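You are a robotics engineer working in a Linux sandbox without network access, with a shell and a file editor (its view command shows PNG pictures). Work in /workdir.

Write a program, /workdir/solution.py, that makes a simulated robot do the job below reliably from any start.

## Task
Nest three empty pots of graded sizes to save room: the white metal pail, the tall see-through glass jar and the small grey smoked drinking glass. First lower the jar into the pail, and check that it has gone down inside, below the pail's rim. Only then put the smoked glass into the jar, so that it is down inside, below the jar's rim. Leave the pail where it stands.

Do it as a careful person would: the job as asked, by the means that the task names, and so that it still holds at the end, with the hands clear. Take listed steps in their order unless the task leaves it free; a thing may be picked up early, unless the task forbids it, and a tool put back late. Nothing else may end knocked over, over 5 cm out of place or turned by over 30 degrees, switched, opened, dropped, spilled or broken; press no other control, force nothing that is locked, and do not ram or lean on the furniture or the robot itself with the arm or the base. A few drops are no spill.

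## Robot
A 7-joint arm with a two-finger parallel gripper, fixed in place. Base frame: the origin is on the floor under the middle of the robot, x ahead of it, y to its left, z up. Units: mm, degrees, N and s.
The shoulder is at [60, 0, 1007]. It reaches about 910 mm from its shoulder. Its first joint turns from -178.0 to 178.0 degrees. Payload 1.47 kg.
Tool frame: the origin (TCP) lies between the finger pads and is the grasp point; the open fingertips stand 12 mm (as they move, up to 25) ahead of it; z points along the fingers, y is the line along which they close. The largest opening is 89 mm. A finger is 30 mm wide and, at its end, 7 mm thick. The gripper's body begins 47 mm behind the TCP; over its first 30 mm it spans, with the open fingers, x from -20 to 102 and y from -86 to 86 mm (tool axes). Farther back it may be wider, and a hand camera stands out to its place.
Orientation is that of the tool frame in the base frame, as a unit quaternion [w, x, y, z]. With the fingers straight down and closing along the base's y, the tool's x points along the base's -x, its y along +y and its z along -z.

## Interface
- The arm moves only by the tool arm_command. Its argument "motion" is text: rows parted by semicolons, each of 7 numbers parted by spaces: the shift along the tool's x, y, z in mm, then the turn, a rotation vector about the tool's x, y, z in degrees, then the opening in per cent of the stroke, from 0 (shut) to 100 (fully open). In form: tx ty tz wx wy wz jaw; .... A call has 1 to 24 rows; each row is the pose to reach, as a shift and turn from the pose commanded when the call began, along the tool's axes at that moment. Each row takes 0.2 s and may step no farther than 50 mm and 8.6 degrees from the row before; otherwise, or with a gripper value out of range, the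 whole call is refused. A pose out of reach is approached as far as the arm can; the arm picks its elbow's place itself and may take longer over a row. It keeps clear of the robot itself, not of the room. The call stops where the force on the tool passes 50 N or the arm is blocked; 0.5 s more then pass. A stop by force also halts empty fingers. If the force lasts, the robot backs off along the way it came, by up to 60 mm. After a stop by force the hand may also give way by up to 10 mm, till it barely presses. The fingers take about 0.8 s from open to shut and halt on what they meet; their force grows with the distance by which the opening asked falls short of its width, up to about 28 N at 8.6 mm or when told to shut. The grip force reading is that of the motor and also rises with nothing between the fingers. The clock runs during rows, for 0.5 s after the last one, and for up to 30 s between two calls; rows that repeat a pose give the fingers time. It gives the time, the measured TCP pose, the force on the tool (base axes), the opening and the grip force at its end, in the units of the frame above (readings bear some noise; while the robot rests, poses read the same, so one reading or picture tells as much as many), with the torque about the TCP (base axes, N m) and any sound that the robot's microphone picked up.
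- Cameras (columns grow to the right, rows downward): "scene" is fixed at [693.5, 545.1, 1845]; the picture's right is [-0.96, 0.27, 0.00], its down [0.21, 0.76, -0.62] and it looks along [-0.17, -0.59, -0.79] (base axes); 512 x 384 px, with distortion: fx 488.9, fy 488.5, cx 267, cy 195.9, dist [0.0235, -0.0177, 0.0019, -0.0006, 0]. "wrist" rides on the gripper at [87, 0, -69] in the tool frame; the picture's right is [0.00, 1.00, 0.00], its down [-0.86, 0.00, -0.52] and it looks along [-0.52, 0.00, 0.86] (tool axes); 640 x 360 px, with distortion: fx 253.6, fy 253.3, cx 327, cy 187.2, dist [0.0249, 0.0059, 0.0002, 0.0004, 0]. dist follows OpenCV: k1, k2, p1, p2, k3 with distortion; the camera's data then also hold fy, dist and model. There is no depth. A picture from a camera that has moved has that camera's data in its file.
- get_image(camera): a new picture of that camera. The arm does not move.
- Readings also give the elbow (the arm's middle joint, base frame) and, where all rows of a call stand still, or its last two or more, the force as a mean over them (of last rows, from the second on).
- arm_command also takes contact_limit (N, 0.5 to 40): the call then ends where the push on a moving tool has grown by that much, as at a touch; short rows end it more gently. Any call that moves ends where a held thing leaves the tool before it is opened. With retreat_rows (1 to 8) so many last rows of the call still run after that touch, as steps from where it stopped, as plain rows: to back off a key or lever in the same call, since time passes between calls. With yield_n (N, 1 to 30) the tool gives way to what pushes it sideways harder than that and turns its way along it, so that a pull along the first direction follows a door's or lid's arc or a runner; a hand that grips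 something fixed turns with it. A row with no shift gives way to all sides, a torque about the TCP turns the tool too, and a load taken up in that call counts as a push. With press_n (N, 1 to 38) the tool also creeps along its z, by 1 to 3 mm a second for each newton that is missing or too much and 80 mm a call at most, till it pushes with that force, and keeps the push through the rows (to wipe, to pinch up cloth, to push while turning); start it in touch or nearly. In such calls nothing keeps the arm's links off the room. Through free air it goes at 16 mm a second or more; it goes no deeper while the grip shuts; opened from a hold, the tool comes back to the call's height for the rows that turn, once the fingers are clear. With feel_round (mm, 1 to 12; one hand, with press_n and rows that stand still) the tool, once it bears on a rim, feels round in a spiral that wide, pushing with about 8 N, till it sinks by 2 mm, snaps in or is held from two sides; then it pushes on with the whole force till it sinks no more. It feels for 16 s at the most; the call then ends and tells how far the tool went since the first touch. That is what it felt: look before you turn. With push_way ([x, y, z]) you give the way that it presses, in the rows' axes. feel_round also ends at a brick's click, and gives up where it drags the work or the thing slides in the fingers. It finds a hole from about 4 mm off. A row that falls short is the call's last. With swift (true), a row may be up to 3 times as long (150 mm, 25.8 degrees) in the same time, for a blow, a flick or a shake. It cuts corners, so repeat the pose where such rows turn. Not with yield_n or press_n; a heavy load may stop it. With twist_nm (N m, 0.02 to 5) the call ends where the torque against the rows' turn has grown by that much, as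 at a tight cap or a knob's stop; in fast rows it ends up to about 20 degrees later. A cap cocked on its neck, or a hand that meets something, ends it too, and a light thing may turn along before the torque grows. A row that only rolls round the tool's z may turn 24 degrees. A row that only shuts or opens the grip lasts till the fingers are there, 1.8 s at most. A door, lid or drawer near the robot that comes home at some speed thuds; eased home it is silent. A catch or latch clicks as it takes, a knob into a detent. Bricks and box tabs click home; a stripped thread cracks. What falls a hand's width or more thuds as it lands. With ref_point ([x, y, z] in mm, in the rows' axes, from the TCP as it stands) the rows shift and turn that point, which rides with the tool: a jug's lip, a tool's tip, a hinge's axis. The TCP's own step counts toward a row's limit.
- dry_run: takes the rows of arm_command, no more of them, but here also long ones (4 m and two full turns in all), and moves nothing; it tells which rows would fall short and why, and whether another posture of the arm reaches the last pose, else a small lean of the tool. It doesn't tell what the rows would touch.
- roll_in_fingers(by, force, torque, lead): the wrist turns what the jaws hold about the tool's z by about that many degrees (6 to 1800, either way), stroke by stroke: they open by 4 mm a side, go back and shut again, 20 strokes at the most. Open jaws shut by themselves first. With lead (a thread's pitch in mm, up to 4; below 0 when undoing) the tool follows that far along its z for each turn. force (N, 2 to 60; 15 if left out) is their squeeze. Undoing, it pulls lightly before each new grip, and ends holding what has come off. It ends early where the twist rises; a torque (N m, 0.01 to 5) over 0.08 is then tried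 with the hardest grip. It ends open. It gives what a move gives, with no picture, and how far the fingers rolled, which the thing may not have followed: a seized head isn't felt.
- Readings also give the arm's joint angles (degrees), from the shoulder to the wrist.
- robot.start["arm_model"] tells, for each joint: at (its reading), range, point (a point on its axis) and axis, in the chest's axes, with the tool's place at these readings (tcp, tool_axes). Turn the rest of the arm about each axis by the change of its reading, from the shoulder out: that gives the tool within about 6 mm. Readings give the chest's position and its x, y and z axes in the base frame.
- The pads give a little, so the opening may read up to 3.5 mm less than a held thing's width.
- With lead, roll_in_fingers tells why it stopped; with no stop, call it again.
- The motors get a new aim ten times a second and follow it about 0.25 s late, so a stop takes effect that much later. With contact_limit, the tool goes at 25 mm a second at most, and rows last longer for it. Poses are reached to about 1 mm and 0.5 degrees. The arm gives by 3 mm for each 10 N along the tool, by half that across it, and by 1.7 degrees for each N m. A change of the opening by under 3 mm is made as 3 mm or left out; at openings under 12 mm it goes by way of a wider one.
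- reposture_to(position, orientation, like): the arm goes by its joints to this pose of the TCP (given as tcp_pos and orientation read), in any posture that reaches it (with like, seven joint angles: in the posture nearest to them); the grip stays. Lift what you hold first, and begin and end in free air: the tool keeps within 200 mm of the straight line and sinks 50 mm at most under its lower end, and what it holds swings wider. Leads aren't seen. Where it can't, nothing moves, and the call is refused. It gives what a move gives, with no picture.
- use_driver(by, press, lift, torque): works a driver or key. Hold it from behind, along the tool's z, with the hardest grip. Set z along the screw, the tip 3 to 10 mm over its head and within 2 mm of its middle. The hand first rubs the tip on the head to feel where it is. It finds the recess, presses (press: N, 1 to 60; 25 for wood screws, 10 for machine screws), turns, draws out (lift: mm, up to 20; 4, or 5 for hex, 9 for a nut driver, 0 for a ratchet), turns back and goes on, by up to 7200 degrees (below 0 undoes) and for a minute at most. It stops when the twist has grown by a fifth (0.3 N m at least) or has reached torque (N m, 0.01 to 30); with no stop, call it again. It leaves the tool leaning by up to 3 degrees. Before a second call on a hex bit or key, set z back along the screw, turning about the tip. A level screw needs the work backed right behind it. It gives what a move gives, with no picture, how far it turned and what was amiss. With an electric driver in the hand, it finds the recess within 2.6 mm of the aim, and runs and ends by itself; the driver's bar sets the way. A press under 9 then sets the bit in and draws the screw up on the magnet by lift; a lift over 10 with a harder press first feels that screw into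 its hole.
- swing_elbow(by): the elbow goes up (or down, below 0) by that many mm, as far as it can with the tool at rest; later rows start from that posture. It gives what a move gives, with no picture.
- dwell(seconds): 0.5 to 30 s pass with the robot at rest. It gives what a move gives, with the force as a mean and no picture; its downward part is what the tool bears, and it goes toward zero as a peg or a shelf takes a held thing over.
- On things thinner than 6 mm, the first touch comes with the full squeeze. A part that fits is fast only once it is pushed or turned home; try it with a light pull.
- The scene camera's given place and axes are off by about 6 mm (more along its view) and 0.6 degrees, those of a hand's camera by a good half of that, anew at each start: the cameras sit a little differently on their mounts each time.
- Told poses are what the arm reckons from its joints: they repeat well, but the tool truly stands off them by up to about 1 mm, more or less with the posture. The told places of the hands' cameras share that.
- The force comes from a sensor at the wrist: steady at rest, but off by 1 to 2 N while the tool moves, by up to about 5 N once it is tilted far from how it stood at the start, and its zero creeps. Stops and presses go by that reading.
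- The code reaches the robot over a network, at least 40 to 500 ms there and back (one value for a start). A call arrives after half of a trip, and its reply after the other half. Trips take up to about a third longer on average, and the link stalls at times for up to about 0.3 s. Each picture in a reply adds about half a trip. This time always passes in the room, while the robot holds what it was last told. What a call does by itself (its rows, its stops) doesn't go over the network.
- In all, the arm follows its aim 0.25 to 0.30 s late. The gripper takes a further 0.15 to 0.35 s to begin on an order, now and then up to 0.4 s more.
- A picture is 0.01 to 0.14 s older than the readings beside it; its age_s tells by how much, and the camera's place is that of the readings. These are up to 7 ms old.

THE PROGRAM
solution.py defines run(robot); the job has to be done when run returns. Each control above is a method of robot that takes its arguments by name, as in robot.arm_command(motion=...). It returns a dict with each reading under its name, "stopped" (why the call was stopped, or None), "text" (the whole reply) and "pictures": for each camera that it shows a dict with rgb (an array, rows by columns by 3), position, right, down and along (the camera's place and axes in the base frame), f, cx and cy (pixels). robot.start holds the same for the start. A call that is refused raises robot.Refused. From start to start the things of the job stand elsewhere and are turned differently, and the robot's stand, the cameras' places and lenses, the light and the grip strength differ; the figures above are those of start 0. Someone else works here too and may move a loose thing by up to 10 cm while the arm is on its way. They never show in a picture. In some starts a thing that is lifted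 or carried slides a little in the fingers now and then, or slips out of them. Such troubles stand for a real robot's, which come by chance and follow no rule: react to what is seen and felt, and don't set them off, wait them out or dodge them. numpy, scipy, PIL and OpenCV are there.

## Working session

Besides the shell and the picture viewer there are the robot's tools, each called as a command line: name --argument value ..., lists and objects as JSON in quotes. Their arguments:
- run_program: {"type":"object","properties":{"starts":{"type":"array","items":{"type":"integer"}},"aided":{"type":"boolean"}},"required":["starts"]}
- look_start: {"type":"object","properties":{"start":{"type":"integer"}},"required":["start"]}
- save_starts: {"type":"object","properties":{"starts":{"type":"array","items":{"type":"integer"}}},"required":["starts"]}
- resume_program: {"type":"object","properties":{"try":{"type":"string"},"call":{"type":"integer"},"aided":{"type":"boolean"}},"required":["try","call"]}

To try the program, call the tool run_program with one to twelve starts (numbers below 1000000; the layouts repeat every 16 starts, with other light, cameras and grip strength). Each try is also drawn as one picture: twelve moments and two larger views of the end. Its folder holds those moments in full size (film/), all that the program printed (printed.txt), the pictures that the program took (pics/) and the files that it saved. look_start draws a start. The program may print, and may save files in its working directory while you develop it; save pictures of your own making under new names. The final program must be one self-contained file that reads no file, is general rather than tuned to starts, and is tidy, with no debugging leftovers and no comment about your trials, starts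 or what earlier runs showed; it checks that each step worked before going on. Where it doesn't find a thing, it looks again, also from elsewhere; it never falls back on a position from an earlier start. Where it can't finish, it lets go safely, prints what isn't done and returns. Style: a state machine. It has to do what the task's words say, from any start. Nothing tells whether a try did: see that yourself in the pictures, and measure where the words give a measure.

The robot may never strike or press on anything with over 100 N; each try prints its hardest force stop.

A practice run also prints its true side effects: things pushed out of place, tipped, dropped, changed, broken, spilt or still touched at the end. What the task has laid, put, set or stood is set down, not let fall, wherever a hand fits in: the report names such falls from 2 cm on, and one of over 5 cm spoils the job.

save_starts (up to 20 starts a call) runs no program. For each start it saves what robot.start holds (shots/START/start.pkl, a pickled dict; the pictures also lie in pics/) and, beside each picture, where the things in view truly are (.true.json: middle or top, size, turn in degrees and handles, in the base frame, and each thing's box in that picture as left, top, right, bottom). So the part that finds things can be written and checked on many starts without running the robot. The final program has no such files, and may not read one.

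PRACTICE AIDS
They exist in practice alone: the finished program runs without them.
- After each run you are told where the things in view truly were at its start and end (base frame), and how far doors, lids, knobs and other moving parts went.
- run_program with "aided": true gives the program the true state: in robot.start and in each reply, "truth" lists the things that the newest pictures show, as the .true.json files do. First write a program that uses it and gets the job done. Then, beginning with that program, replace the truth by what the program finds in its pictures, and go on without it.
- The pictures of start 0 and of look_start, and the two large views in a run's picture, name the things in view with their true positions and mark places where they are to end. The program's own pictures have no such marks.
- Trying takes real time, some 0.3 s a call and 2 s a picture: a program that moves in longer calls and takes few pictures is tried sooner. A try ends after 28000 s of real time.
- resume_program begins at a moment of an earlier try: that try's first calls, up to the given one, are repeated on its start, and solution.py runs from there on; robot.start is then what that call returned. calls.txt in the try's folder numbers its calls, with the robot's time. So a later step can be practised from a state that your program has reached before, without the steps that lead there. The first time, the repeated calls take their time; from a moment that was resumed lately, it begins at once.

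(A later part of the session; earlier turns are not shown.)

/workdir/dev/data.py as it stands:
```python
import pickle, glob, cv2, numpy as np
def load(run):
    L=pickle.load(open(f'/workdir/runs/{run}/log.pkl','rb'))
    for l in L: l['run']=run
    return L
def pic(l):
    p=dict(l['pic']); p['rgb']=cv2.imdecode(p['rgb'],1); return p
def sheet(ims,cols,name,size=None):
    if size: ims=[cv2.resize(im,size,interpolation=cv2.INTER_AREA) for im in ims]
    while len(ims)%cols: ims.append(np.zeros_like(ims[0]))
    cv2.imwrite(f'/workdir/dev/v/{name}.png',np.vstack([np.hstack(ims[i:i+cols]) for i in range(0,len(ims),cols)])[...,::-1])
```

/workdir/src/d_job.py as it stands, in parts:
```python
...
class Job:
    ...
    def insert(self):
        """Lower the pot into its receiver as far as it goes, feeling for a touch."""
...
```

View /workdir/dev/v/a.png

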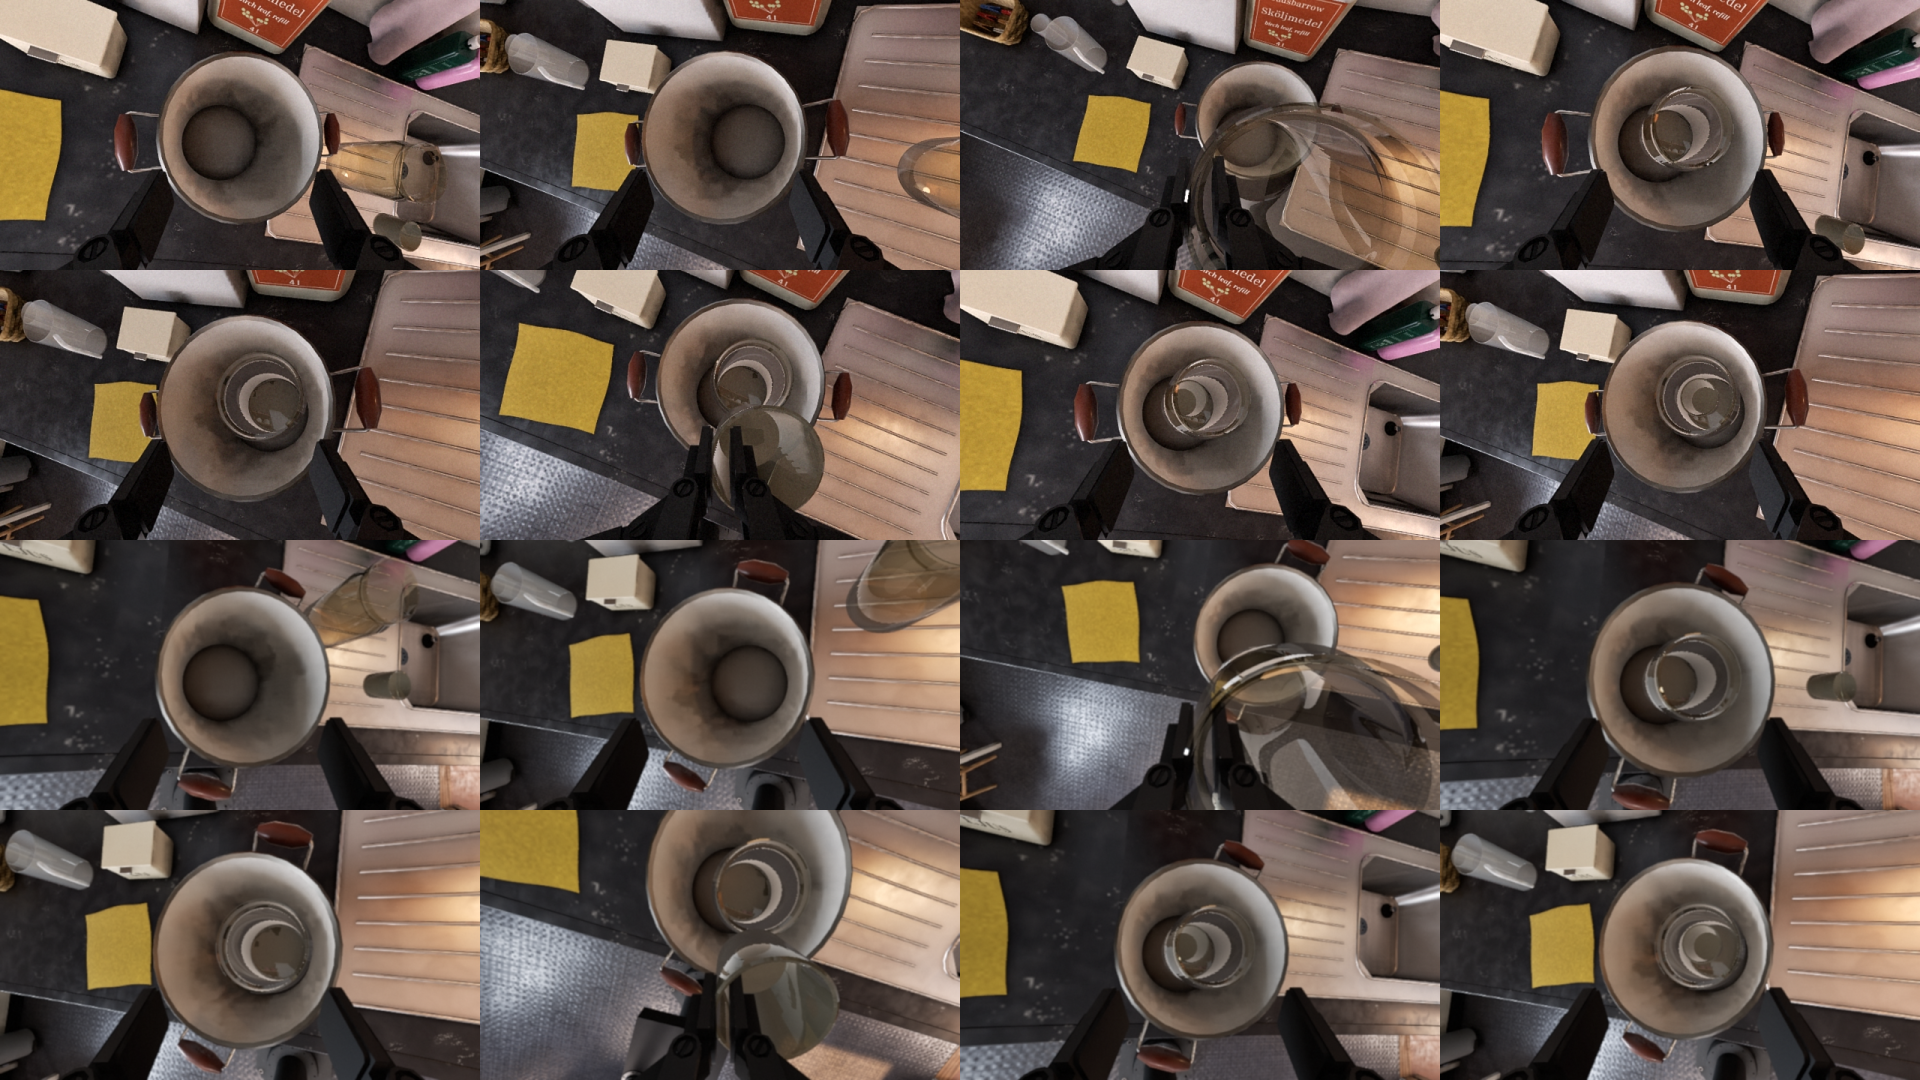

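run_program --starts '[96,97,98,100,101,102,103,104,105,107,108,109]' --aided true

```text
start 96: the program ran to its end; ended at 130 s after 82 calls; force stops 0; side effects: none; picture: runs/019_start96/film.png
truly, at the start (base frame, mm): tall glass jar middle [793.0, -108.0, 1013.0], turned -15.0 degrees; detergent pail middle [705.0, 154.0, 1028.0], turned -88.0 degrees; smoked glass middle [712.0, -242.0, 961.0], turned -61.0 degrees
truly, at the end (base frame, mm): tall glass jar middle [721.0, 146.0, 1015.0], turned 18.0 degrees; detergent pail middle [704.0, 154.0, 1028.0], turned -88.0 degrees; smoked glass middle [726.0, 164.0, 967.0], turned -40.0 degrees; sealed softener can middle [985.0, 127.0, 1066.0], turned -93.0 degrees; cream hinged tin lid middle [799.0, 410.0, 988.0], turned to -0.0 degrees (shut 0.0, open 105.0); cream hinged tin middle [800.0, 410.0, 955.0], turned -90.0 degrees
truly, parts that move: cream hinged tin lid turns from 0 (shut) to 105 (open) degrees: -0 at the start, -0 to -0 on the way, -0 at the end; green soap dispenser pump slides from 0 (shut) to 13 (open) mm: -0 at the start, -0 to -0 on the way, -0 at the end; pink soap dispenser pump slides from 0 (shut) to 13 (open) mm: -0 at the start, -0 to -0 on the way, -0 at the end
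Done: the jar down inside the pail, below its rim.
Done: the smoked glass down inside the jar, below its rim.
surv insp sear appr with sear appr pinc lift carr aim inse rele with insp sear appr pinc lift carr aim inse rele with insp

start 97: the program ran to its end; ended at 122 s after 82 calls; force stops 0; side effects: none; picture: runs/019_start97/film.png
truly, at the start (base frame, mm): tall glass jar middle [814.0, -115.0, 1013.0], turned 142.0 degrees; detergent pail middle [527.0, 130.0, 1028.0], turned -87.0 degrees; smoked glass middle [552.0, -107.0, 961.0], turned -26.0 degrees
truly, at the end (base frame, mm): tall glass jar middle [539.0, 114.0, 1015.0], turned 176.0 degrees; detergent pail middle [527.0, 130.0, 1028.0], turned -87.0 degrees; smoked glass middle [530.0, 105.0, 967.0], turned -19.0 degrees
truly, parts that move: green soap dispenser pump slides from 0 (shut) to 13 (open) mm: -0 at the start, -0 to -0 on the way, -0 at the end; pink soap dispenser pump slides from 0 (shut) to 13 (open) mm: -0 at the start, -0 to -0 on the way, -0 at the end; cream hinged tin lid turns from 0 (shut) to 105 (open) degrees: -0 at the start, -0 to -0 on the way, -0 at the end
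Done: the jar down inside the pail, below its rim.
Done: the smoked glass down inside the jar, below its rim.
surv insp sear appr with sear appr pinc lift carr aim inse rele with insp sear appr pinc lift carr aim inse rele with insp

start 98: the program ran to its end; ended at 131 s after 74 calls; force stops 0; side effects: none; picture: runs/019_start98/film.png
truly, at the start (base frame, mm): tall glass jar middle [624.0, -284.0, 1013.0], turned -21.0 degrees; detergent pail middle [624.0, 155.0, 1028.0], turned -74.0 degrees; smoked glass middle [811.0, -299.0, 961.0], turned 83.0 degrees
truly, at the end (base frame, mm): tall glass jar middle [633.0, 138.0, 1015.0], turned 25.0 degrees; detergent pail middle [624.0, 155.0, 1028.0], turned -74.0 degrees; smoked glass middle [646.0, 145.0, 967.0], turned 131.0 degrees
truly, parts that move: cream hinged tin lid turns from 0 (shut) to 105 (open) degrees: -0 at the start, -0 to -0 on the way, -0 at the end; green soap dispenser pump slides from 0 (shut) to 13 (open) mm: -0 at the start, -0 to -0 on the way, -0 at the end; pink soap dispenser pump slides from 0 (shut) to 13 (open) mm: -0 at the start, -0 to -0 on the way, -0 at the end; sink tap spout turns from -60 (shut) to 60 (open) degrees: 0 at the start, 0 to 0 on the way, 0 at the end
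Done: the jar down inside the pail, below its rim.
Done: the smoked glass down inside the jar, below its rim.
surv insp sear appr pinc lift carr aim inse rele with insp sear appr pinc lift carr aim inse rele with insp

start 100: the program ran to its end; ended at 129 s after 82 calls; force stops 0; side effects: none; picture: runs/019_start100/film.png
truly, at the start (base frame, mm): tall glass jar middle [557.0, 13.0, 1013.0], turned -156.0 degrees; detergent pail middle [456.0, 342.0, 1028.0], turned -77.0 degrees; smoked glass middle [726.0, -42.0, 961.0], turned 44.0 degrees
truly, at the end (base frame, mm): tall glass jar middle [463.0, 331.0, 1015.0], turned -115.0 degrees; detergent pail middle [456.0, 342.0, 1028.0], turned -77.0 degrees; smoked glass middle [454.0, 341.0, 967.0], turned 92.0 degrees
truly, parts that move: green soap dispenser pump slides from 0 (shut) to 13 (open) mm: -0 at the start, -0 to -0 on the way, -0 at the end; pink soap dispenser pump slides from 0 (shut) to 13 (open) mm: -0 at the start, -0 to -0 on the way, -0 at the end; sink tap spout turns from -60 (shut) to 60 (open) degrees: 0 at the start, 0 to 0 on the way, 0 at the end; sink tap lever turns from 0 (shut) to 28 (open) degrees: -0 at the start, -0 to -0 on the way, -0 at the end
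Done: the jar down inside the pail, below its rim.
Done: the smoked glass down inside the jar, below its rim.
surv insp sear appr pinc lift carr aim inse rele with insp sear appr with sear appr pinc lift carr aim inse rele with insp

start 101: the program ran to its end; ended at 144 s after 99 calls; force stops 0; side effects: none; picture: runs/019_start101/film.png
truly, at the start (base frame, mm): tall glass jar middle [829.0, -138.0, 1013.0], turned 63.0 degrees; detergent pail middle [633.0, 106.0, 1028.0], turned 176.0 degrees; smoked glass middle [616.0, -97.0, 961.0], turned -18.0 degrees
truly, at the end (base frame, mm): tall glass jar middle [643.0, 87.0, 1015.0], turned 101.0 degrees; detergent pail middle [634.0, 105.0, 1028.0], turned 176.0 degrees; smoked glass middle [654.0, 73.0, 967.0], turned -7.0 degrees
truly, parts that move: green soap dispenser pump slides from 0 (shut) to 13 (open) mm: -0 at the start, -0 to -0 on the way, -0 at the end; pink soap dispenser pump slides from 0 (shut) to 13 (open) mm: -0 at the start, -0 to -0 on the way, -0 at the end; cream hinged tin lid turns from 0 (shut) to 105 (open) degrees: -0 at the start, -0 to -0 on the way, -0 at the end
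Done: the jar down inside the pail, below its rim.
Done: the smoked glass down inside the jar, below its rim.
surv insp sear appr with sear appr pinc fetc with sear appr pinc lift carr aim inse rele with insp sear appr pinc lift carr aim inse rele with insp

start 102: the program ran to its end; ended at 124 s after 74 calls; force stops 0; side effects: none; picture: runs/019_start102/film.png
truly, at the start (base frame, mm): tall glass jar middle [814.0, -154.0, 1013.0], turned -154.0 degrees; detergent pail middle [551.0, 168.0, 1028.0], turned 82.0 degrees; smoked glass middle [679.0, -236.0, 961.0], turned -31.0 degrees
truly, at the end (base frame, mm): tall glass jar middle [568.0, 157.0, 1015.0], turned -110.0 degrees; detergent pail middle [554.0, 167.0, 1028.0], turned 81.0 degrees; smoked glass middle [563.0, 176.0, 967.0], turned 20.0 degrees; cream hinged tin lid middle [799.0, 360.0, 988.0], turned to -0.0 degrees (shut 0.0, open 105.0); yellow duster middle [583.0, 438.0, 926.0], its own corners [[464.0, 519.0, 926.0], [499.0, 325.0, 926.0], [695.0, 360.0, 926.0], [660.0, 554.0, 926.0]], 100% lying open
truly, parts that move: cream hinged tin lid turns from 0 (shut) to 105 (open) degrees: -0 at the start, -0 to -0 on the way, -0 at the end; green soap dispenser pump slides from 0 (shut) to 13 (open) mm: -0 at the start, -0 to -0 on the way, -0 at the end
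Done: the jar down inside the pail, below its rim.
Done: the smoked glass down inside the jar, below its rim.
surv insp sear appr pinc lift carr aim inse rele with insp sear appr pinc lift carr aim inse rele with insp

start 103: the program ran to its end; ended at 164 s after 104 calls; force stops 0; side effects: glass jar was dropped, not set down; picture: runs/019_start103/film.png
truly, at the start (base frame, mm): tall glass jar middle [555.0, -418.0, 1013.0], turned -136.0 degrees; detergent pail middle [575.0, -112.0, 1028.0], turned 98.0 degrees; smoked glass middle [456.0, -597.0, 961.0], turned 180.0 degrees
truly, at the end (base frame, mm): tall glass jar middle [651.0, -395.0, 981.0], turned -59.0 degrees; detergent pail middle [575.0, -112.0, 1028.0], turned 98.0 degrees; smoked glass middle [581.0, -79.0, 963.0], turned -115.0 degrees
truly, parts that move: green soap dispenser pump slides from 0 (shut) to 13 (open) mm: -0 at the start, -0 to -0 on the way, -0 at the end; pink soap dispenser pump slides from 0 (shut) to 13 (open) mm: -0 at the start, -0 to -0 on the way, -0 at the end; sink tap spout turns from -60 (shut) to 60 (open) degrees: 0 at the start, 0 to 0 on the way, 0 at the end; sink tap lever turns from 0 (shut) to 28 (open) degrees: -0 at the start, -0 to -0 on the way, -0 at the end; cream hinged tin lid turns from 0 (shut) to 105 (open) degrees: -0 at the start, -0 to -0 on the way, -0 at the end
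Done: the jar down inside the pail, below its rim.
Done: the smoked glass down inside the jar, below its rim.
surv insp sear appr with sear appr pinc lift carr put_ with insp sear surv insp sear appr pinc lift carr aim inse rele with insp

start 104: the program ran to its end; ended at 133 s after 75 calls; force stops 0; side effects: none; picture: runs/019_start104/film.png
truly, at the start (base frame, mm): tall glass jar middle [591.0, 371.0, 1013.0], turned -154.0 degrees; detergent pail middle [317.0, 541.0, 1028.0], turned 106.0 degrees; smoked glass middle [763.0, 340.0, 961.0], turned 51.0 degrees
truly, at the end (base frame, mm): tall glass jar middle [331.0, 533.0, 1015.0], turned -121.0 degrees; detergent pail middle [317.0, 541.0, 1028.0], turned 106.0 degrees; smoked glass middle [319.0, 538.0, 967.0], turned 73.0 degrees; cream hinged tin lid middle [345.0, 855.0, 988.0], turned to -0.0 degrees (shut 0.0, open 105.0); yellow duster middle [137.0, 757.0, 926.0], its own corners [[-4.0, 731.0, 926.0], [158.0, 618.0, 926.0], [272.0, 781.0, 926.0], [110.0, 894.0, 926.0]], 100% lying open
truly, parts that move: cream hinged tin lid turns from 0 (shut) to 105 (open) degrees: -0 at the start, -0 to -0 on the way, -0 at the end; green soap dispenser pump slides from 0 (shut) to 13 (open) mm: -0 at the start, -0 to -0 on the way, -0 at the end; pink soap dispenser pump slides from 0 (shut) to 13 (open) mm: -0 at the start, -0 to -0 on the way, -0 at the end
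Done: the jar down inside the pail, below its rim.
Done: the smoked glass down inside the jar, below its rim.
surv insp sear appr pinc lift carr aim inse rele with insp sear appr pinc lift carr aim inse rele with insp

start 105: the program ran to its end; ended at 120 s after 82 calls; force stops 0; side effects: none; picture: runs/019_start105/film.png
truly, at the start (base frame, mm): tall glass jar middle [738.0, 66.0, 1013.0], turned 6.0 degrees; detergent pail middle [482.0, 305.0, 1028.0], turned 110.0 degrees; smoked glass middle [728.0, -89.0, 961.0], turned -89.0 degrees
truly, at the end (base frame, mm): tall glass jar middle [497.0, 299.0, 1015.0], turned 44.0 degrees; detergent pail middle [485.0, 305.0, 1028.0], turned 110.0 degrees; smoked glass middle [486.0, 307.0, 967.0], turned -42.0 degrees
truly, parts that move: green soap dispenser pump slides from 0 (shut) to 13 (open) mm: -0 at the start, -0 to -0 on the way, -0 at the end; pink soap dispenser pump slides from 0 (shut) to 13 (open) mm: -0 at the start, -0 to -0 on the way, -0 at the end; cream hinged tin lid turns from 0 (shut) to 105 (open) degrees: -0 at the start, -0 to -0 on the way, -0 at the end; sink tap spout turns from -60 (shut) to 60 (open) degrees: 0 at the start, 0 to 0 on the way, 0 at the end; sink tap lever turns from 0 (shut) to 28 (open) degrees: -0 at the start, -0 to -0 on the way, -0 at the end
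Done: the jar down inside the pail, below its rim.
Done: the smoked glass down inside the jar, below its rim.
surv insp sear appr pinc lift carr aim inse rele with insp sear appr with sear appr pinc lift carr aim inse rele with insp

start 107: the program ran to its end; ended at 115 s after 74 calls; force stops 0; side effects: none; picture: runs/019_start107/film.png
truly, at the start (base frame, mm): tall glass jar middle [845.0, -119.0, 1013.0], turned 0.0 degrees; detergent pail middle [732.0, 172.0, 1028.0], turned -164.0 degrees; smoked glass middle [667.0, -94.0, 961.0], turned 146.0 degrees
truly, at the end (base frame, mm): tall glass jar middle [750.0, 164.0, 1015.0], turned 32.0 degrees; detergent pail middle [731.0, 172.0, 1028.0], turned -165.0 degrees; smoked glass middle [756.0, 169.0, 967.0], turned -170.0 degrees; sealed softener can middle [1085.0, 177.0, 1066.0], turned -93.0 degrees
truly, parts that move: cream hinged tin lid turns from 0 (shut) to 105 (open) degrees: -0 at the start, -0 to -0 on the way, -0 at the end; green soap dispenser pump slides from 0 (shut) to 13 (open) mm: -0 at the start, -0 to -0 on the way, -0 at the end; pink soap dispenser pump slides from 0 (shut) to 13 (open) mm: -0 at the start, -0 to -0 on the way, -0 at the end
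Done: the jar down inside the pail, below its rim.
Done: the smoked glass down inside the jar, below its rim.
surv insp sear appr pinc lift carr aim inse rele with insp sear appr pinc lift carr aim inse rele with insp

start 108: the program ran to its end; ended at 131 s after 74 calls; force stops 0; side effects: none; picture: runs/019_start108/film.png
truly, at the start (base frame, mm): tall glass jar middle [780.0, -97.0, 1013.0], turned 58.0 degrees; detergent pail middle [482.0, 197.0, 1028.0], turned 167.0 degrees; smoked glass middle [672.0, -234.0, 961.0], turned -78.0 degrees
truly, at the end (base frame, mm): tall glass jar middle [492.0, 192.0, 1015.0], turned 106.0 degrees; detergent pail middle [482.0, 197.0, 1028.0], turned 167.0 degrees; smoked glass middle [485.0, 208.0, 967.0], turned -15.0 degrees
truly, parts that move: green soap dispenser pump slides from 0 (shut) to 13 (open) mm: -0 at the start, -0 to -0 on the way, -0 at the end; pink soap dispenser pump slides from 0 (shut) to 13 (open) mm: -0 at the start, -0 to -0 on the way, -0 at the end; cream hinged tin lid turns from 0 (shut) to 105 (open) degrees: -0 at the start, -0 to -0 on the way, -0 at the end
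Done: the jar down inside the pail, below its rim.
Done: the smoked glass down inside the jar, below its rim.
surv insp sear appr pinc lift carr aim inse rele with insp sear appr pinc lift carr aim inse rele with insp

start 109: the program ran to its end; ended at 129 s after 82 calls; force stops 0; side effects: none; picture: runs/019_start109/film.png
truly, at the start (base frame, mm): tall glass jar middle [722.0, -200.0, 1013.0], turned -42.0 degrees; detergent pail middle [580.0, 104.0, 1028.0], turned 56.0 degrees; smoked glass middle [782.0, -341.0, 961.0], turned 31.0 degrees
truly, at the end (base frame, mm): tall glass jar middle [588.0, 86.0, 1015.0], turned 3.0 degrees; detergent pail middle [580.0, 104.0, 1028.0], turned 56.0 degrees; smoked glass middle [593.0, 102.0, 967.0], turned 82.0 degrees
truly, parts that move: cream hinged tin lid turns from 0 (shut) to 105 (open) degrees: -0 at the start, -0 to -0 on the way, -0 at the end
Done: the jar down inside the pail, below its rim.
Done: the smoked glass down inside the jar, below its rim.
surv insp sear appr with sear appr pinc lift carr aim inse rele with insp sear appr pinc lift carr aim inse rele with insp
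```

```bash
cd /workdir && cat runs/019_start103/trace.txt | cut -c1-170; sed -n 30,45p runs/019_start103/calls.txt | cut -c1-260; python3 -c "
import sys; sys.path.insert(0,'dev')
from data import *
L=load('019_start103'); ims=[pic(l)['rgb'] for l in L if 28<l['n']<70][:12]
sheet(ims,4,'a',(480,270))"
```

```text
       11 find pail 1.03  [ 571.2 -110.3 1028.5] err [-3.8  1.7  0.5]
       11 find jar 0.70  [ 554.  -414.8 1012. ] err [-1.   3.2 -1. ]
       11 find smoked glass 0.81  [ 455.6 -594.3  960. ] err [-0.4  2.7 -1. ]
survey jar -> INSPECT | call 11 t 15.9 cpu 5.1 p [327.7, -297.2, 1339.8] gap 88.8 
       15 find pail 1.00  [ 573.  -111.4 1028.5] err [-2.   0.6  0.5]
inspect jar -> SEARCH | call 15 t 26.0 cpu 0.1 p [519.6, -134.8, 1222.3] gap 88.8 
       17 find jar 0.66  [ 553.5 -415.  1012. ] err [-1.5  3.  -1. ]
search jar -> APPROACH | call 17 t 28.8 cpu 0.1 p [518.4, -385.9, 1251.3] gap 88.8 
       20 find jar 0.63  [ 554.7 -416.4 1012. ] err [-0.3  1.6 -1. ]
       22 find jar 0.49  [ 520.9 -473.7 1012. ] err [ 6.9 13.3 -1. ]
approach jar -> WITHDRAW | call 22 t 34.1 cpu 0.6 p [559.6, -372.6, 1143.2] gap 42.4 (-40, 22, -1, 1)
withdraw jar -> SEARCH | call 23 t 35.9 cpu 0.0 p [540.1, -365.3, 1189.5] gap 42.4 
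       25 find jar 0.66  [ 512.7 -484.1 1012. ] err [-1.3  2.9 -1. ]
search jar -> APPROACH | call 25 t 37.8 cpu 0.1 p [488.9, -441.2, 1251.3] gap 88.8 
       28 find jar 0.67  [ 513.4 -484.9 1012. ] err [-0.6  2.1 -1. ]
       30 find jar 0.59  [ 513.8 -485.6 1012. ] err [-0.2  1.4 -1. ]
approach jar -> PINCH | call 30 t 43.1 cpu 0.6 p [523.6, -441.1, 1142.1] gap 42.1 (-47, 22, -1, 1)
       33 find jar 0.48  [ 513.8 -485.4 1012. ] err [-0.2  1.6 -1. ]
pinch jar -> LIFT | call 34 t 50.3 cpu 0.1 p [548.5, -454.0, 1078.9] gap 14.3 
       36 held jar 0.47  [ 515.6 -486.6 1053.6] err [-1.4  1.4 -5.4] tilt 0/2 stray [ 1.8  0.5 -7.8]
lift jar -> CARRY | call 36 t 52.3 cpu 0.3 p [548.6, -453.6, 1128.0] gap 14.0 
   call 37 stop: stopped in row 5: the held thing left the tool; the commanded pose is   p [539.0, -444.6, 1205.3] F [-0.2, 0.2, 0.0] gap 0.0
carry jar -> PUT_BACK | call 38 t 54.6 cpu 0.0 p [539.0, -444.6, 1205.3] gap 0.0 
put_back jar -> WITHDRAW | call 38 t 54.6 cpu 0.0 p [539.0, -444.6, 1205.3] gap 0.0 
withdraw jar -> INSPECT | call 39 t 56.0 cpu 0.0 p [539.0, -444.8, 1205.1] gap 0.0 
       43 find pail 1.04  [ 573.3 -111.2 1028.5] err [-1.7  0.8  0.5]
       43 inside jar 0.33 NONE [ 575.  -117.9 1033.2] err [-76.  277.1  52.2]
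inspect jar -> SEARCH | call 43 t 60.9 cpu 0.3 p [523.6, -132.6, 1207.8] gap 88.3 
       45 find jar 0.18 NONE None 
       47 find jar 0.19 NONE None 
       49 find jar 0.16 NONE [ 574.5 -337.4 1012. ] err [-76.5  57.6  31. ]
search jar -> SURVEY | call 49 t 67.7 cpu 0.4 p [455.4, -475.7, 1246.5] gap 88.3 
       59 find pail 1.04  [ 571.2 -110.3 1028.5] err [-3.8  1.7  0.5]
       59 find jar 0.39  [ 237.7 -212.8 1012. ] err [-413.3  182.2   31. ]
       59 find smoked glass 0.81  [ 456.2 -594.3  960. ] err [ 0.2  2.7 -1. ]
       71 find pail 1.07  [ 571.8 -110.9 1028.5] err [-3.2  1.1  0.5]
       71 find jar 0.39  [ 238.  -212.8 1012. ] err [-413.   182.2   31. ]
       71 find smoked glass 0.84  [ 455.9 -594.3  960. ] err [-0.1  2.7 -1. ]
survey jar -> INSPECT | call 71 t 101.3 cpu 16.8 p [266.1, 444.1, 1340.1] gap 88.3 
       75 find pail 0.99  [ 573.  -111.2 1028.5] err [-2.   0.8  0.5]
       75 inside jar 0.36  [ 574.5 -100.5 1001.1] err [-76.5 294.5  20.1]
inspect smoked glass -> SEARCH | call 75 t 118.2 cpu 0.3 p [518.4, -139.6, 1236.5] gap 88.3 
       77 find smoked glass 0.70  [ 455.  -594.7  960. ] err [-1.   2.3 -1. ]
search smoked glass -> APPROACH | call 77 t 121.9 cpu 0.1 p [430.2, -556.3, 1249.8] gap 88.3 
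       80 find smoked glass 0.68  [ 456.6 -595.8  960. ] err [ 0.6  1.2 -1. ]
       82 find smoked glass 0.71  [ 456.3 -596.1  960. ] err [ 0.3  0.9 -1. ]
approach smoked glass -> PINCH | call 82 t 126.9 cpu 0.5 p [474.8, -562.3, 1039.1] gap 43.5 (-56, 18, -1, 1)
       85 find smoked glass 0.74  [ 456.3 -596.8  960. ] err [ 0.3  0.2 -1. ]
pinch smoked glass -> LIFT | call 86 t 133.3 cpu 0.1 p [479.8, -576.3, 996.6] gap 10.0 
       88 held smoked glass 0.68  [ 456.5 -596.8 1012.4] err [-0.5  0.2  0.4] tilt 6/6 stray [ 3.5 -0.4  2.9]
lift smoked glass -> CARRY | call 88 t 135.2 cpu 0.2 p [478.9, -576.4, 1046.3] gap 9.2 
       90 held smoked glass 0.76  [ 402.4 -514.1 1200.1] err [ 0.4 -0.1  1.1] tilt 5/5 stray [-0.1 -0.1  0.2]
carry smoked glass -> AIM | call 90 t 138.6 cpu 0.2 p [423.5, -494.5, 1235.0] gap 9.2 
       92 held smoked glass 0.53  [ 511.3  -88.2 1194.9] err [0.3 0.8 0.9] tilt 1/0 stray [ 0.2 -0.2 -0.1]
       92 find pail 0.83  [ 573.6 -111.5 1028.5] err [-1.4  0.5  0.5]
       92 find jar 0.42  [ 575.4  -82.7 1015. ] err [-75.6 312.3  34. ]
aim smoked glass -> INSERT | call 92 t 143.4 cpu 0.3 p [507.5, -59.7, 1230.0] gap 9.2 
       97 held smoked glass 0.64  [ 574.8  -90.3 1067.8] err [-0.2 -0.3  1.8] tilt 4/4 stray [-0.1  0.3  0.4]
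insert smoked glass -> RELEASE | call 97 t 153.4 cpu 0.8 p [570.6, -64.6, 1104.6] gap 9.2 
release smoked glass -> WITHDRAW | call 99 t 157.9 cpu 0.0 p [563.3, -66.1, 1136.8] gap 19.7 
withdraw smoked glass -> INSPECT | call 100 t 159.3 cpu 0.0 p [551.2, -70.2, 1189.2] gap 19.7 
       104 find pail 1.01  [ 573.2 -110.3 1028.5] err [-1.8  1.7  0.5]
       104 inside jar 0.38  [573.5 -98.  992.8] err [-77.5 297.   11.8]
       104 inside smoked glass 0.69  [577.4 -77.7 967.4] err [-3.6  1.3  4.4]
inspect smoked glass -> END | call 104 t 163.2 cpu 0.4 p [521.9, -136.9, 1222.1] gap 88.8 
30 43.4 s get_image
31 44.5 s arm_command
32 47.9 s arm_command
33 48.1 s get_image
34 50.3 s arm_command
35 52.3 s arm_command
36 52.5 s get_image
37 54.6 s arm_command
38 54.9 s get_image
39 56.0 s arm_command
40 58.8 s arm_command
41 59.0 s get_image
42 60.9 s arm_command
43 61.2 s get_image
44 64.1 s arm_command
45 64.3 s get_image
```

View /workdir/dev/v/a.png

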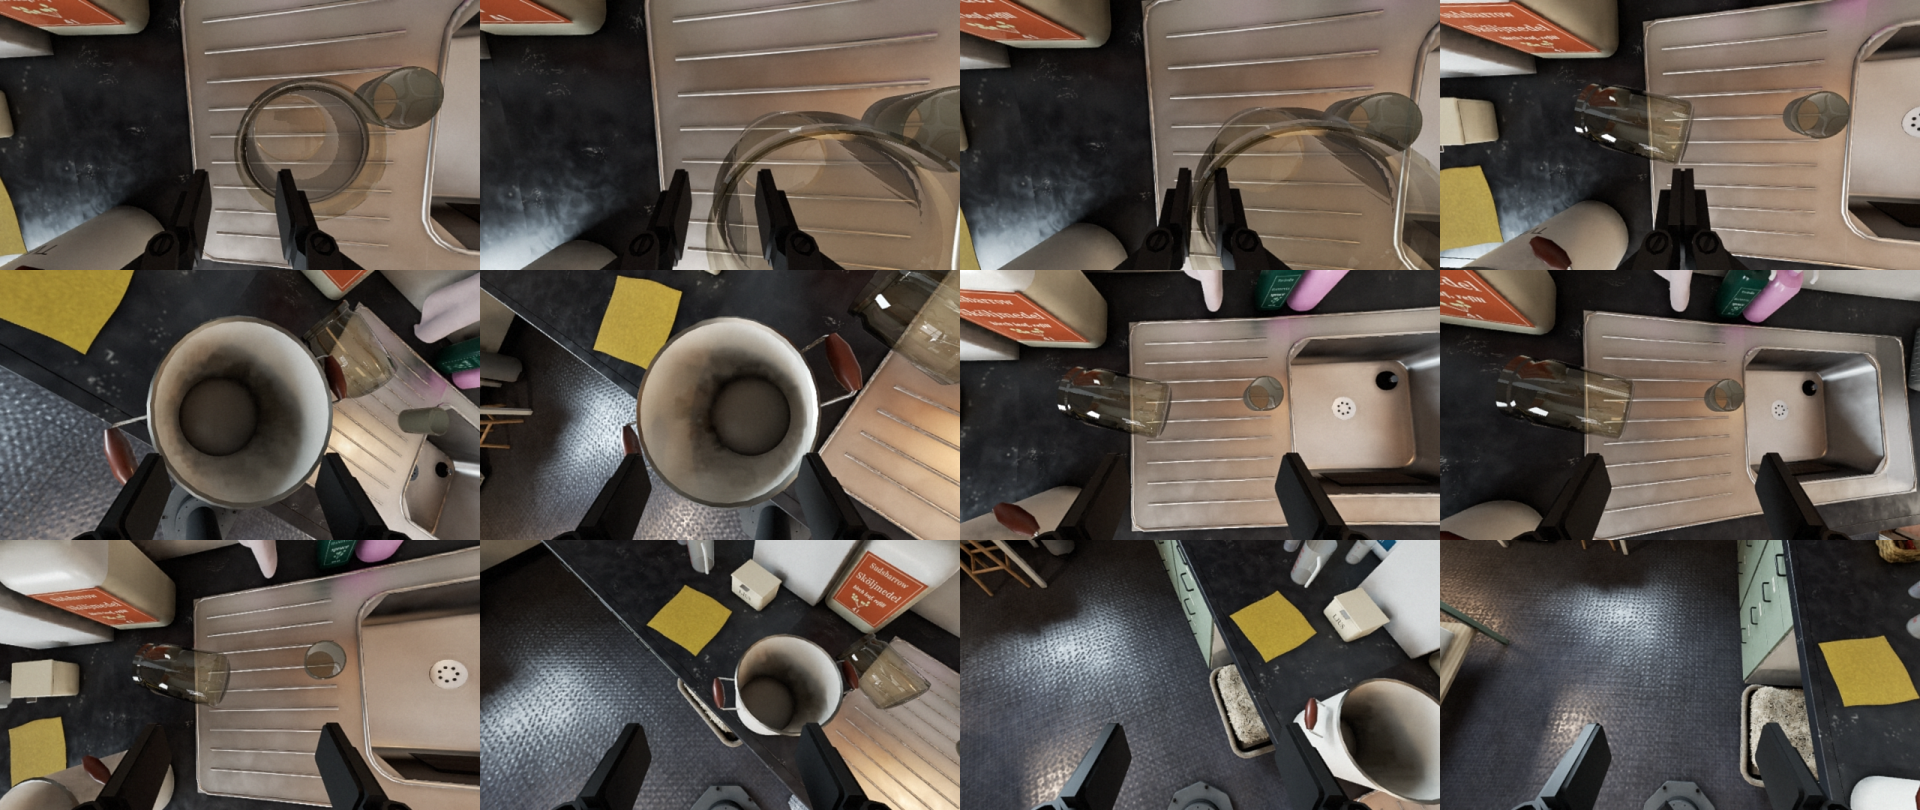

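```bash
cd /workdir && grep -l "left the tool" runs/*/printed.txt runs/*/trace.txt 2>/dev/null; grep -h -B3 -A3 "left the tool" runs/*/printed.txt | cut -c1-220 | head -120; ls runs/019_start103 runs/019_start103/film; grep -h "inside" runs/01[89]*/trace.txt | awk '{print $3, ($3=="jar")?$4:$5}' | sort | tr '\n' ';'
```

```text
runs/004_start14/printed.txt
runs/006_start30/printed.txt
runs/011_start20/printed.txt
runs/012_start20/printed.txt
runs/012_start36/printed.txt
runs/019_start103/trace.txt
lift t 18.4 p [576.5, -171.3, 1125.8] F [0.1, -0.8, 0.2] T [0.03, 0.03, -0.01] gap 7.2 0.1 q [31.7, 2.2, -51.6, 93.8, 3.2, 70.0, -6.8] stop None
dwell t 19.6 p [576.7, -170.7, 1123.9] F [0.0, 0.3, -2.5] T [0.04, 0.01, -0.02] gap 6.0 28.2 q [31.6, 2.3, -51.6, 94.0, 3.4, 70.0, -7.0] stop None
    {'name': 'tall glass jar', 'centre': [586.0, -138.0, 1020.0], 'size': [114.0, 109.0, 172.0], 'yaw': -84.0, 'tilt': 9, 'foot_top_z': [923.0, 1116.0]}
lift t 22.6 p [577.1, -171.0, 1293.4] F [-0.3, 0.1, 0.1] T [-0.01, -0.03, 0.0] gap 0.0 21.8 q [-3.8, 30.8, -49.7, 24.9, 34.6, 115.0, -12.7] stop stopped in row 8: the held thing left the tool; the commanded pose is now t
    {'name': 'tall glass jar', 'centre': [563.0, -199.0, 1013.0], 'size': [114.0, 109.0, 172.0], 'yaw': -88.0, 'tilt': 0, 'foot_top_z': [927.0, 1099.0]}
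over t 25.5 p [575.3, -0.9, 1317.0] F [0.1, 0.2, 0.0] T [-0.02, 0.02, -0.02] gap 0.0 22.5 q [10.9, 29.0, -45.4, 20.0, 33.5, 119.8, -11.8] stop None
    {'name': 'tall glass jar', 'centre': [563.0, -199.0, 1013.0], 'size': [114.0, 109.0, 172.0], 'yaw': -88.0, 'tilt': 0, 'foot_top_z': [927.0, 1099.0]}
--
       jar [598.0, -206.0, 1014.0] yaw -50.0 tilt 1 [926.0, 1101.0]
lift t 141.3 p [578.9, -247.3, 1102.2] F [0.23, 0.32, -3.98] T [-0.22, 0.12, -0.01] gap 14.0 22.0 J4 120.2  
       jar [601.0, -201.0, 1029.0] yaw -50.0 tilt 5 [937.0, 1122.0]
lift t 143.2 p [578.3, -249.2, 1128.7] F [0.3, 0.6, 0.62] T [-0.03, 0.08, -0.03] gap 0.0 18.2 J4 117.1 stopped in row 6: the held thing left the tool; the commande 
       jar [600.0, -210.0, 1013.0] yaw -51.0 tilt 0 [927.0, 1099.0]
tilt t 146.4 p [578.6, -248.2, 1128.0] F [0.36, 0.33, 0.55] T [0.0, 0.08, -0.05] gap 0.0 18.2 J4 132.4  
       jar [600.0, -210.0, 1013.0] yaw -51.0 tilt 0 [927.0, 1099.0]
--
   back gap 16.0 21.9 F [ 0.3 -0.3  4.4] T [-0.28 -0.08  0.08] off [14.6  1.2  5.4] tilt 4 
===== jar 15 7 42
   shut gap 13.7 22.4 F [ 0.2 -0.2 -0.3] T [-0.34 -0.06  0.02] off [ 2.1 -1.4 -1.4] tilt 0 
   lift gap 0.0 17.7 F [-0.1 -0.1 -0.6] T [-0.04 -0.07  0.01] off [ 9.8  5.8 46. ] tilt 0 stopped in row 7: the held thing left the tool; th
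   back gap 0.0 18.2 F [-0.3  0.4 -4.8] T [-0.08 -0.12  0.02] off [ 7.   6.  45.5] tilt 0 
--
   lift gap 11.5 21.9 F [ 0.  -0.2  4.5] T [-0.26 -0.02  0.05] off [ 4.  -0.  -0.6] tilt 1 
   back gap 11.5 21.6 F [ 0.1 -0.1  4.9] T [-0.24 -0.01  0.03] off [ 4.1  0.7 -0.3] tilt 1 
===== jar 25 1 30
   lift gap 0.0 17.1 F [ 0.2 -0.2 -0.2] T [-0.04  0.    0.04] off [10.7  8.  45.9] tilt 0 stopped in row 8: the held thing left the tool; th
===== jar 25 1 30
   lift gap 0.0 17.8 F [-0.3 -0.3  0.2] T [-0.06  0.04  0.04] off [ 9.1 -3.2 44.3] tilt 0 stopped in row 6: the held thing left the tool; th
===== jar 25 1 30
   lift gap 11.1 21.8 F [-0.  -0.3  4.5] T [-0.29 -0.02  0.05] off [ 3.3 -1.8 -3.1] tilt 3 
   back gap 11.1 22.1 F [ 0.2 -0.3  4.6] T [-0.28 -0.07  0.05] off [ 3.7 -2.2 -1.9] tilt 3 
--
   lift gap 14.1 27.4 F [ 0.1 -0.1  4.2] T [-0.21 -0.05  0.01] off [ 1.2 -1.  -0.8] tilt 1 
   back gap 13.1 26.7 F [0.3 0.  4.6] T [-0.18 -0.03 -0.01] off [ 2.6 -1.   0.5] tilt 2 
===== jar 25 1 30
   lift gap 0.0 21.6 F [0.1 0.1 0.1] T [ 0.01 -0.04  0.  ] off [-14.9  32.7  40.4] tilt 6 stopped in row 8: the held thing left the tool; th
===== jar 25 1 30
   lift gap 12.5 26.8 F [0.2 0.  4.2] T [-0.2  -0.08  0.01] off [ 3.6  0.2 -0.4] tilt 1 
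   back gap 12.5 27.1 F [0.6 0.1 4.4] T [-0.21 -0.1  -0.  ] off [ 3.1  0.3 -0. ] tilt 1 
runs/019_start103:
calls.txt
film
film.png
log.pkl
pics
printed.txt
solution.py
trace.txt

runs/019_start103/film:
00_0s.png
01_14s.png
02_29s.png
03_41s.png
04_55s.png
05_68s.png
06_74s.png
07_89s.png
08_116s.png
09_131s.png
10_147s.png
11_164s.png
jar 0.33;jar 0.36;jar 0.38;jar 0.55;jar 0.57;jar 0.58;jar 0.59;jar 0.59;jar 0.60;jar 0.60;jar 0.61;jar 0.61;jar 0.61;jar 0.62;jar 0.62;jar 0.62;jar 0.62;jar 0.63;jar 0.63;jar 0.63;jar 0.65;jar 0.66;jar 0.66;jar 0.66;jar 0.66;jar 0.68;jar 0.69;jar 0.70;jar 0.70;jar 0.74;jar 0.74;smoked 0.52;smoked 0.55;smoked 0.61;smoked 0.61;smoked 0.62;smoked 0.62;smoked 0.62;smoked 0.63;smoked 0.66;smoked 0.69;smoked 0.70;smoked 0.72;smoked 0.74;smoked 0.85;smoked 0.85;
```

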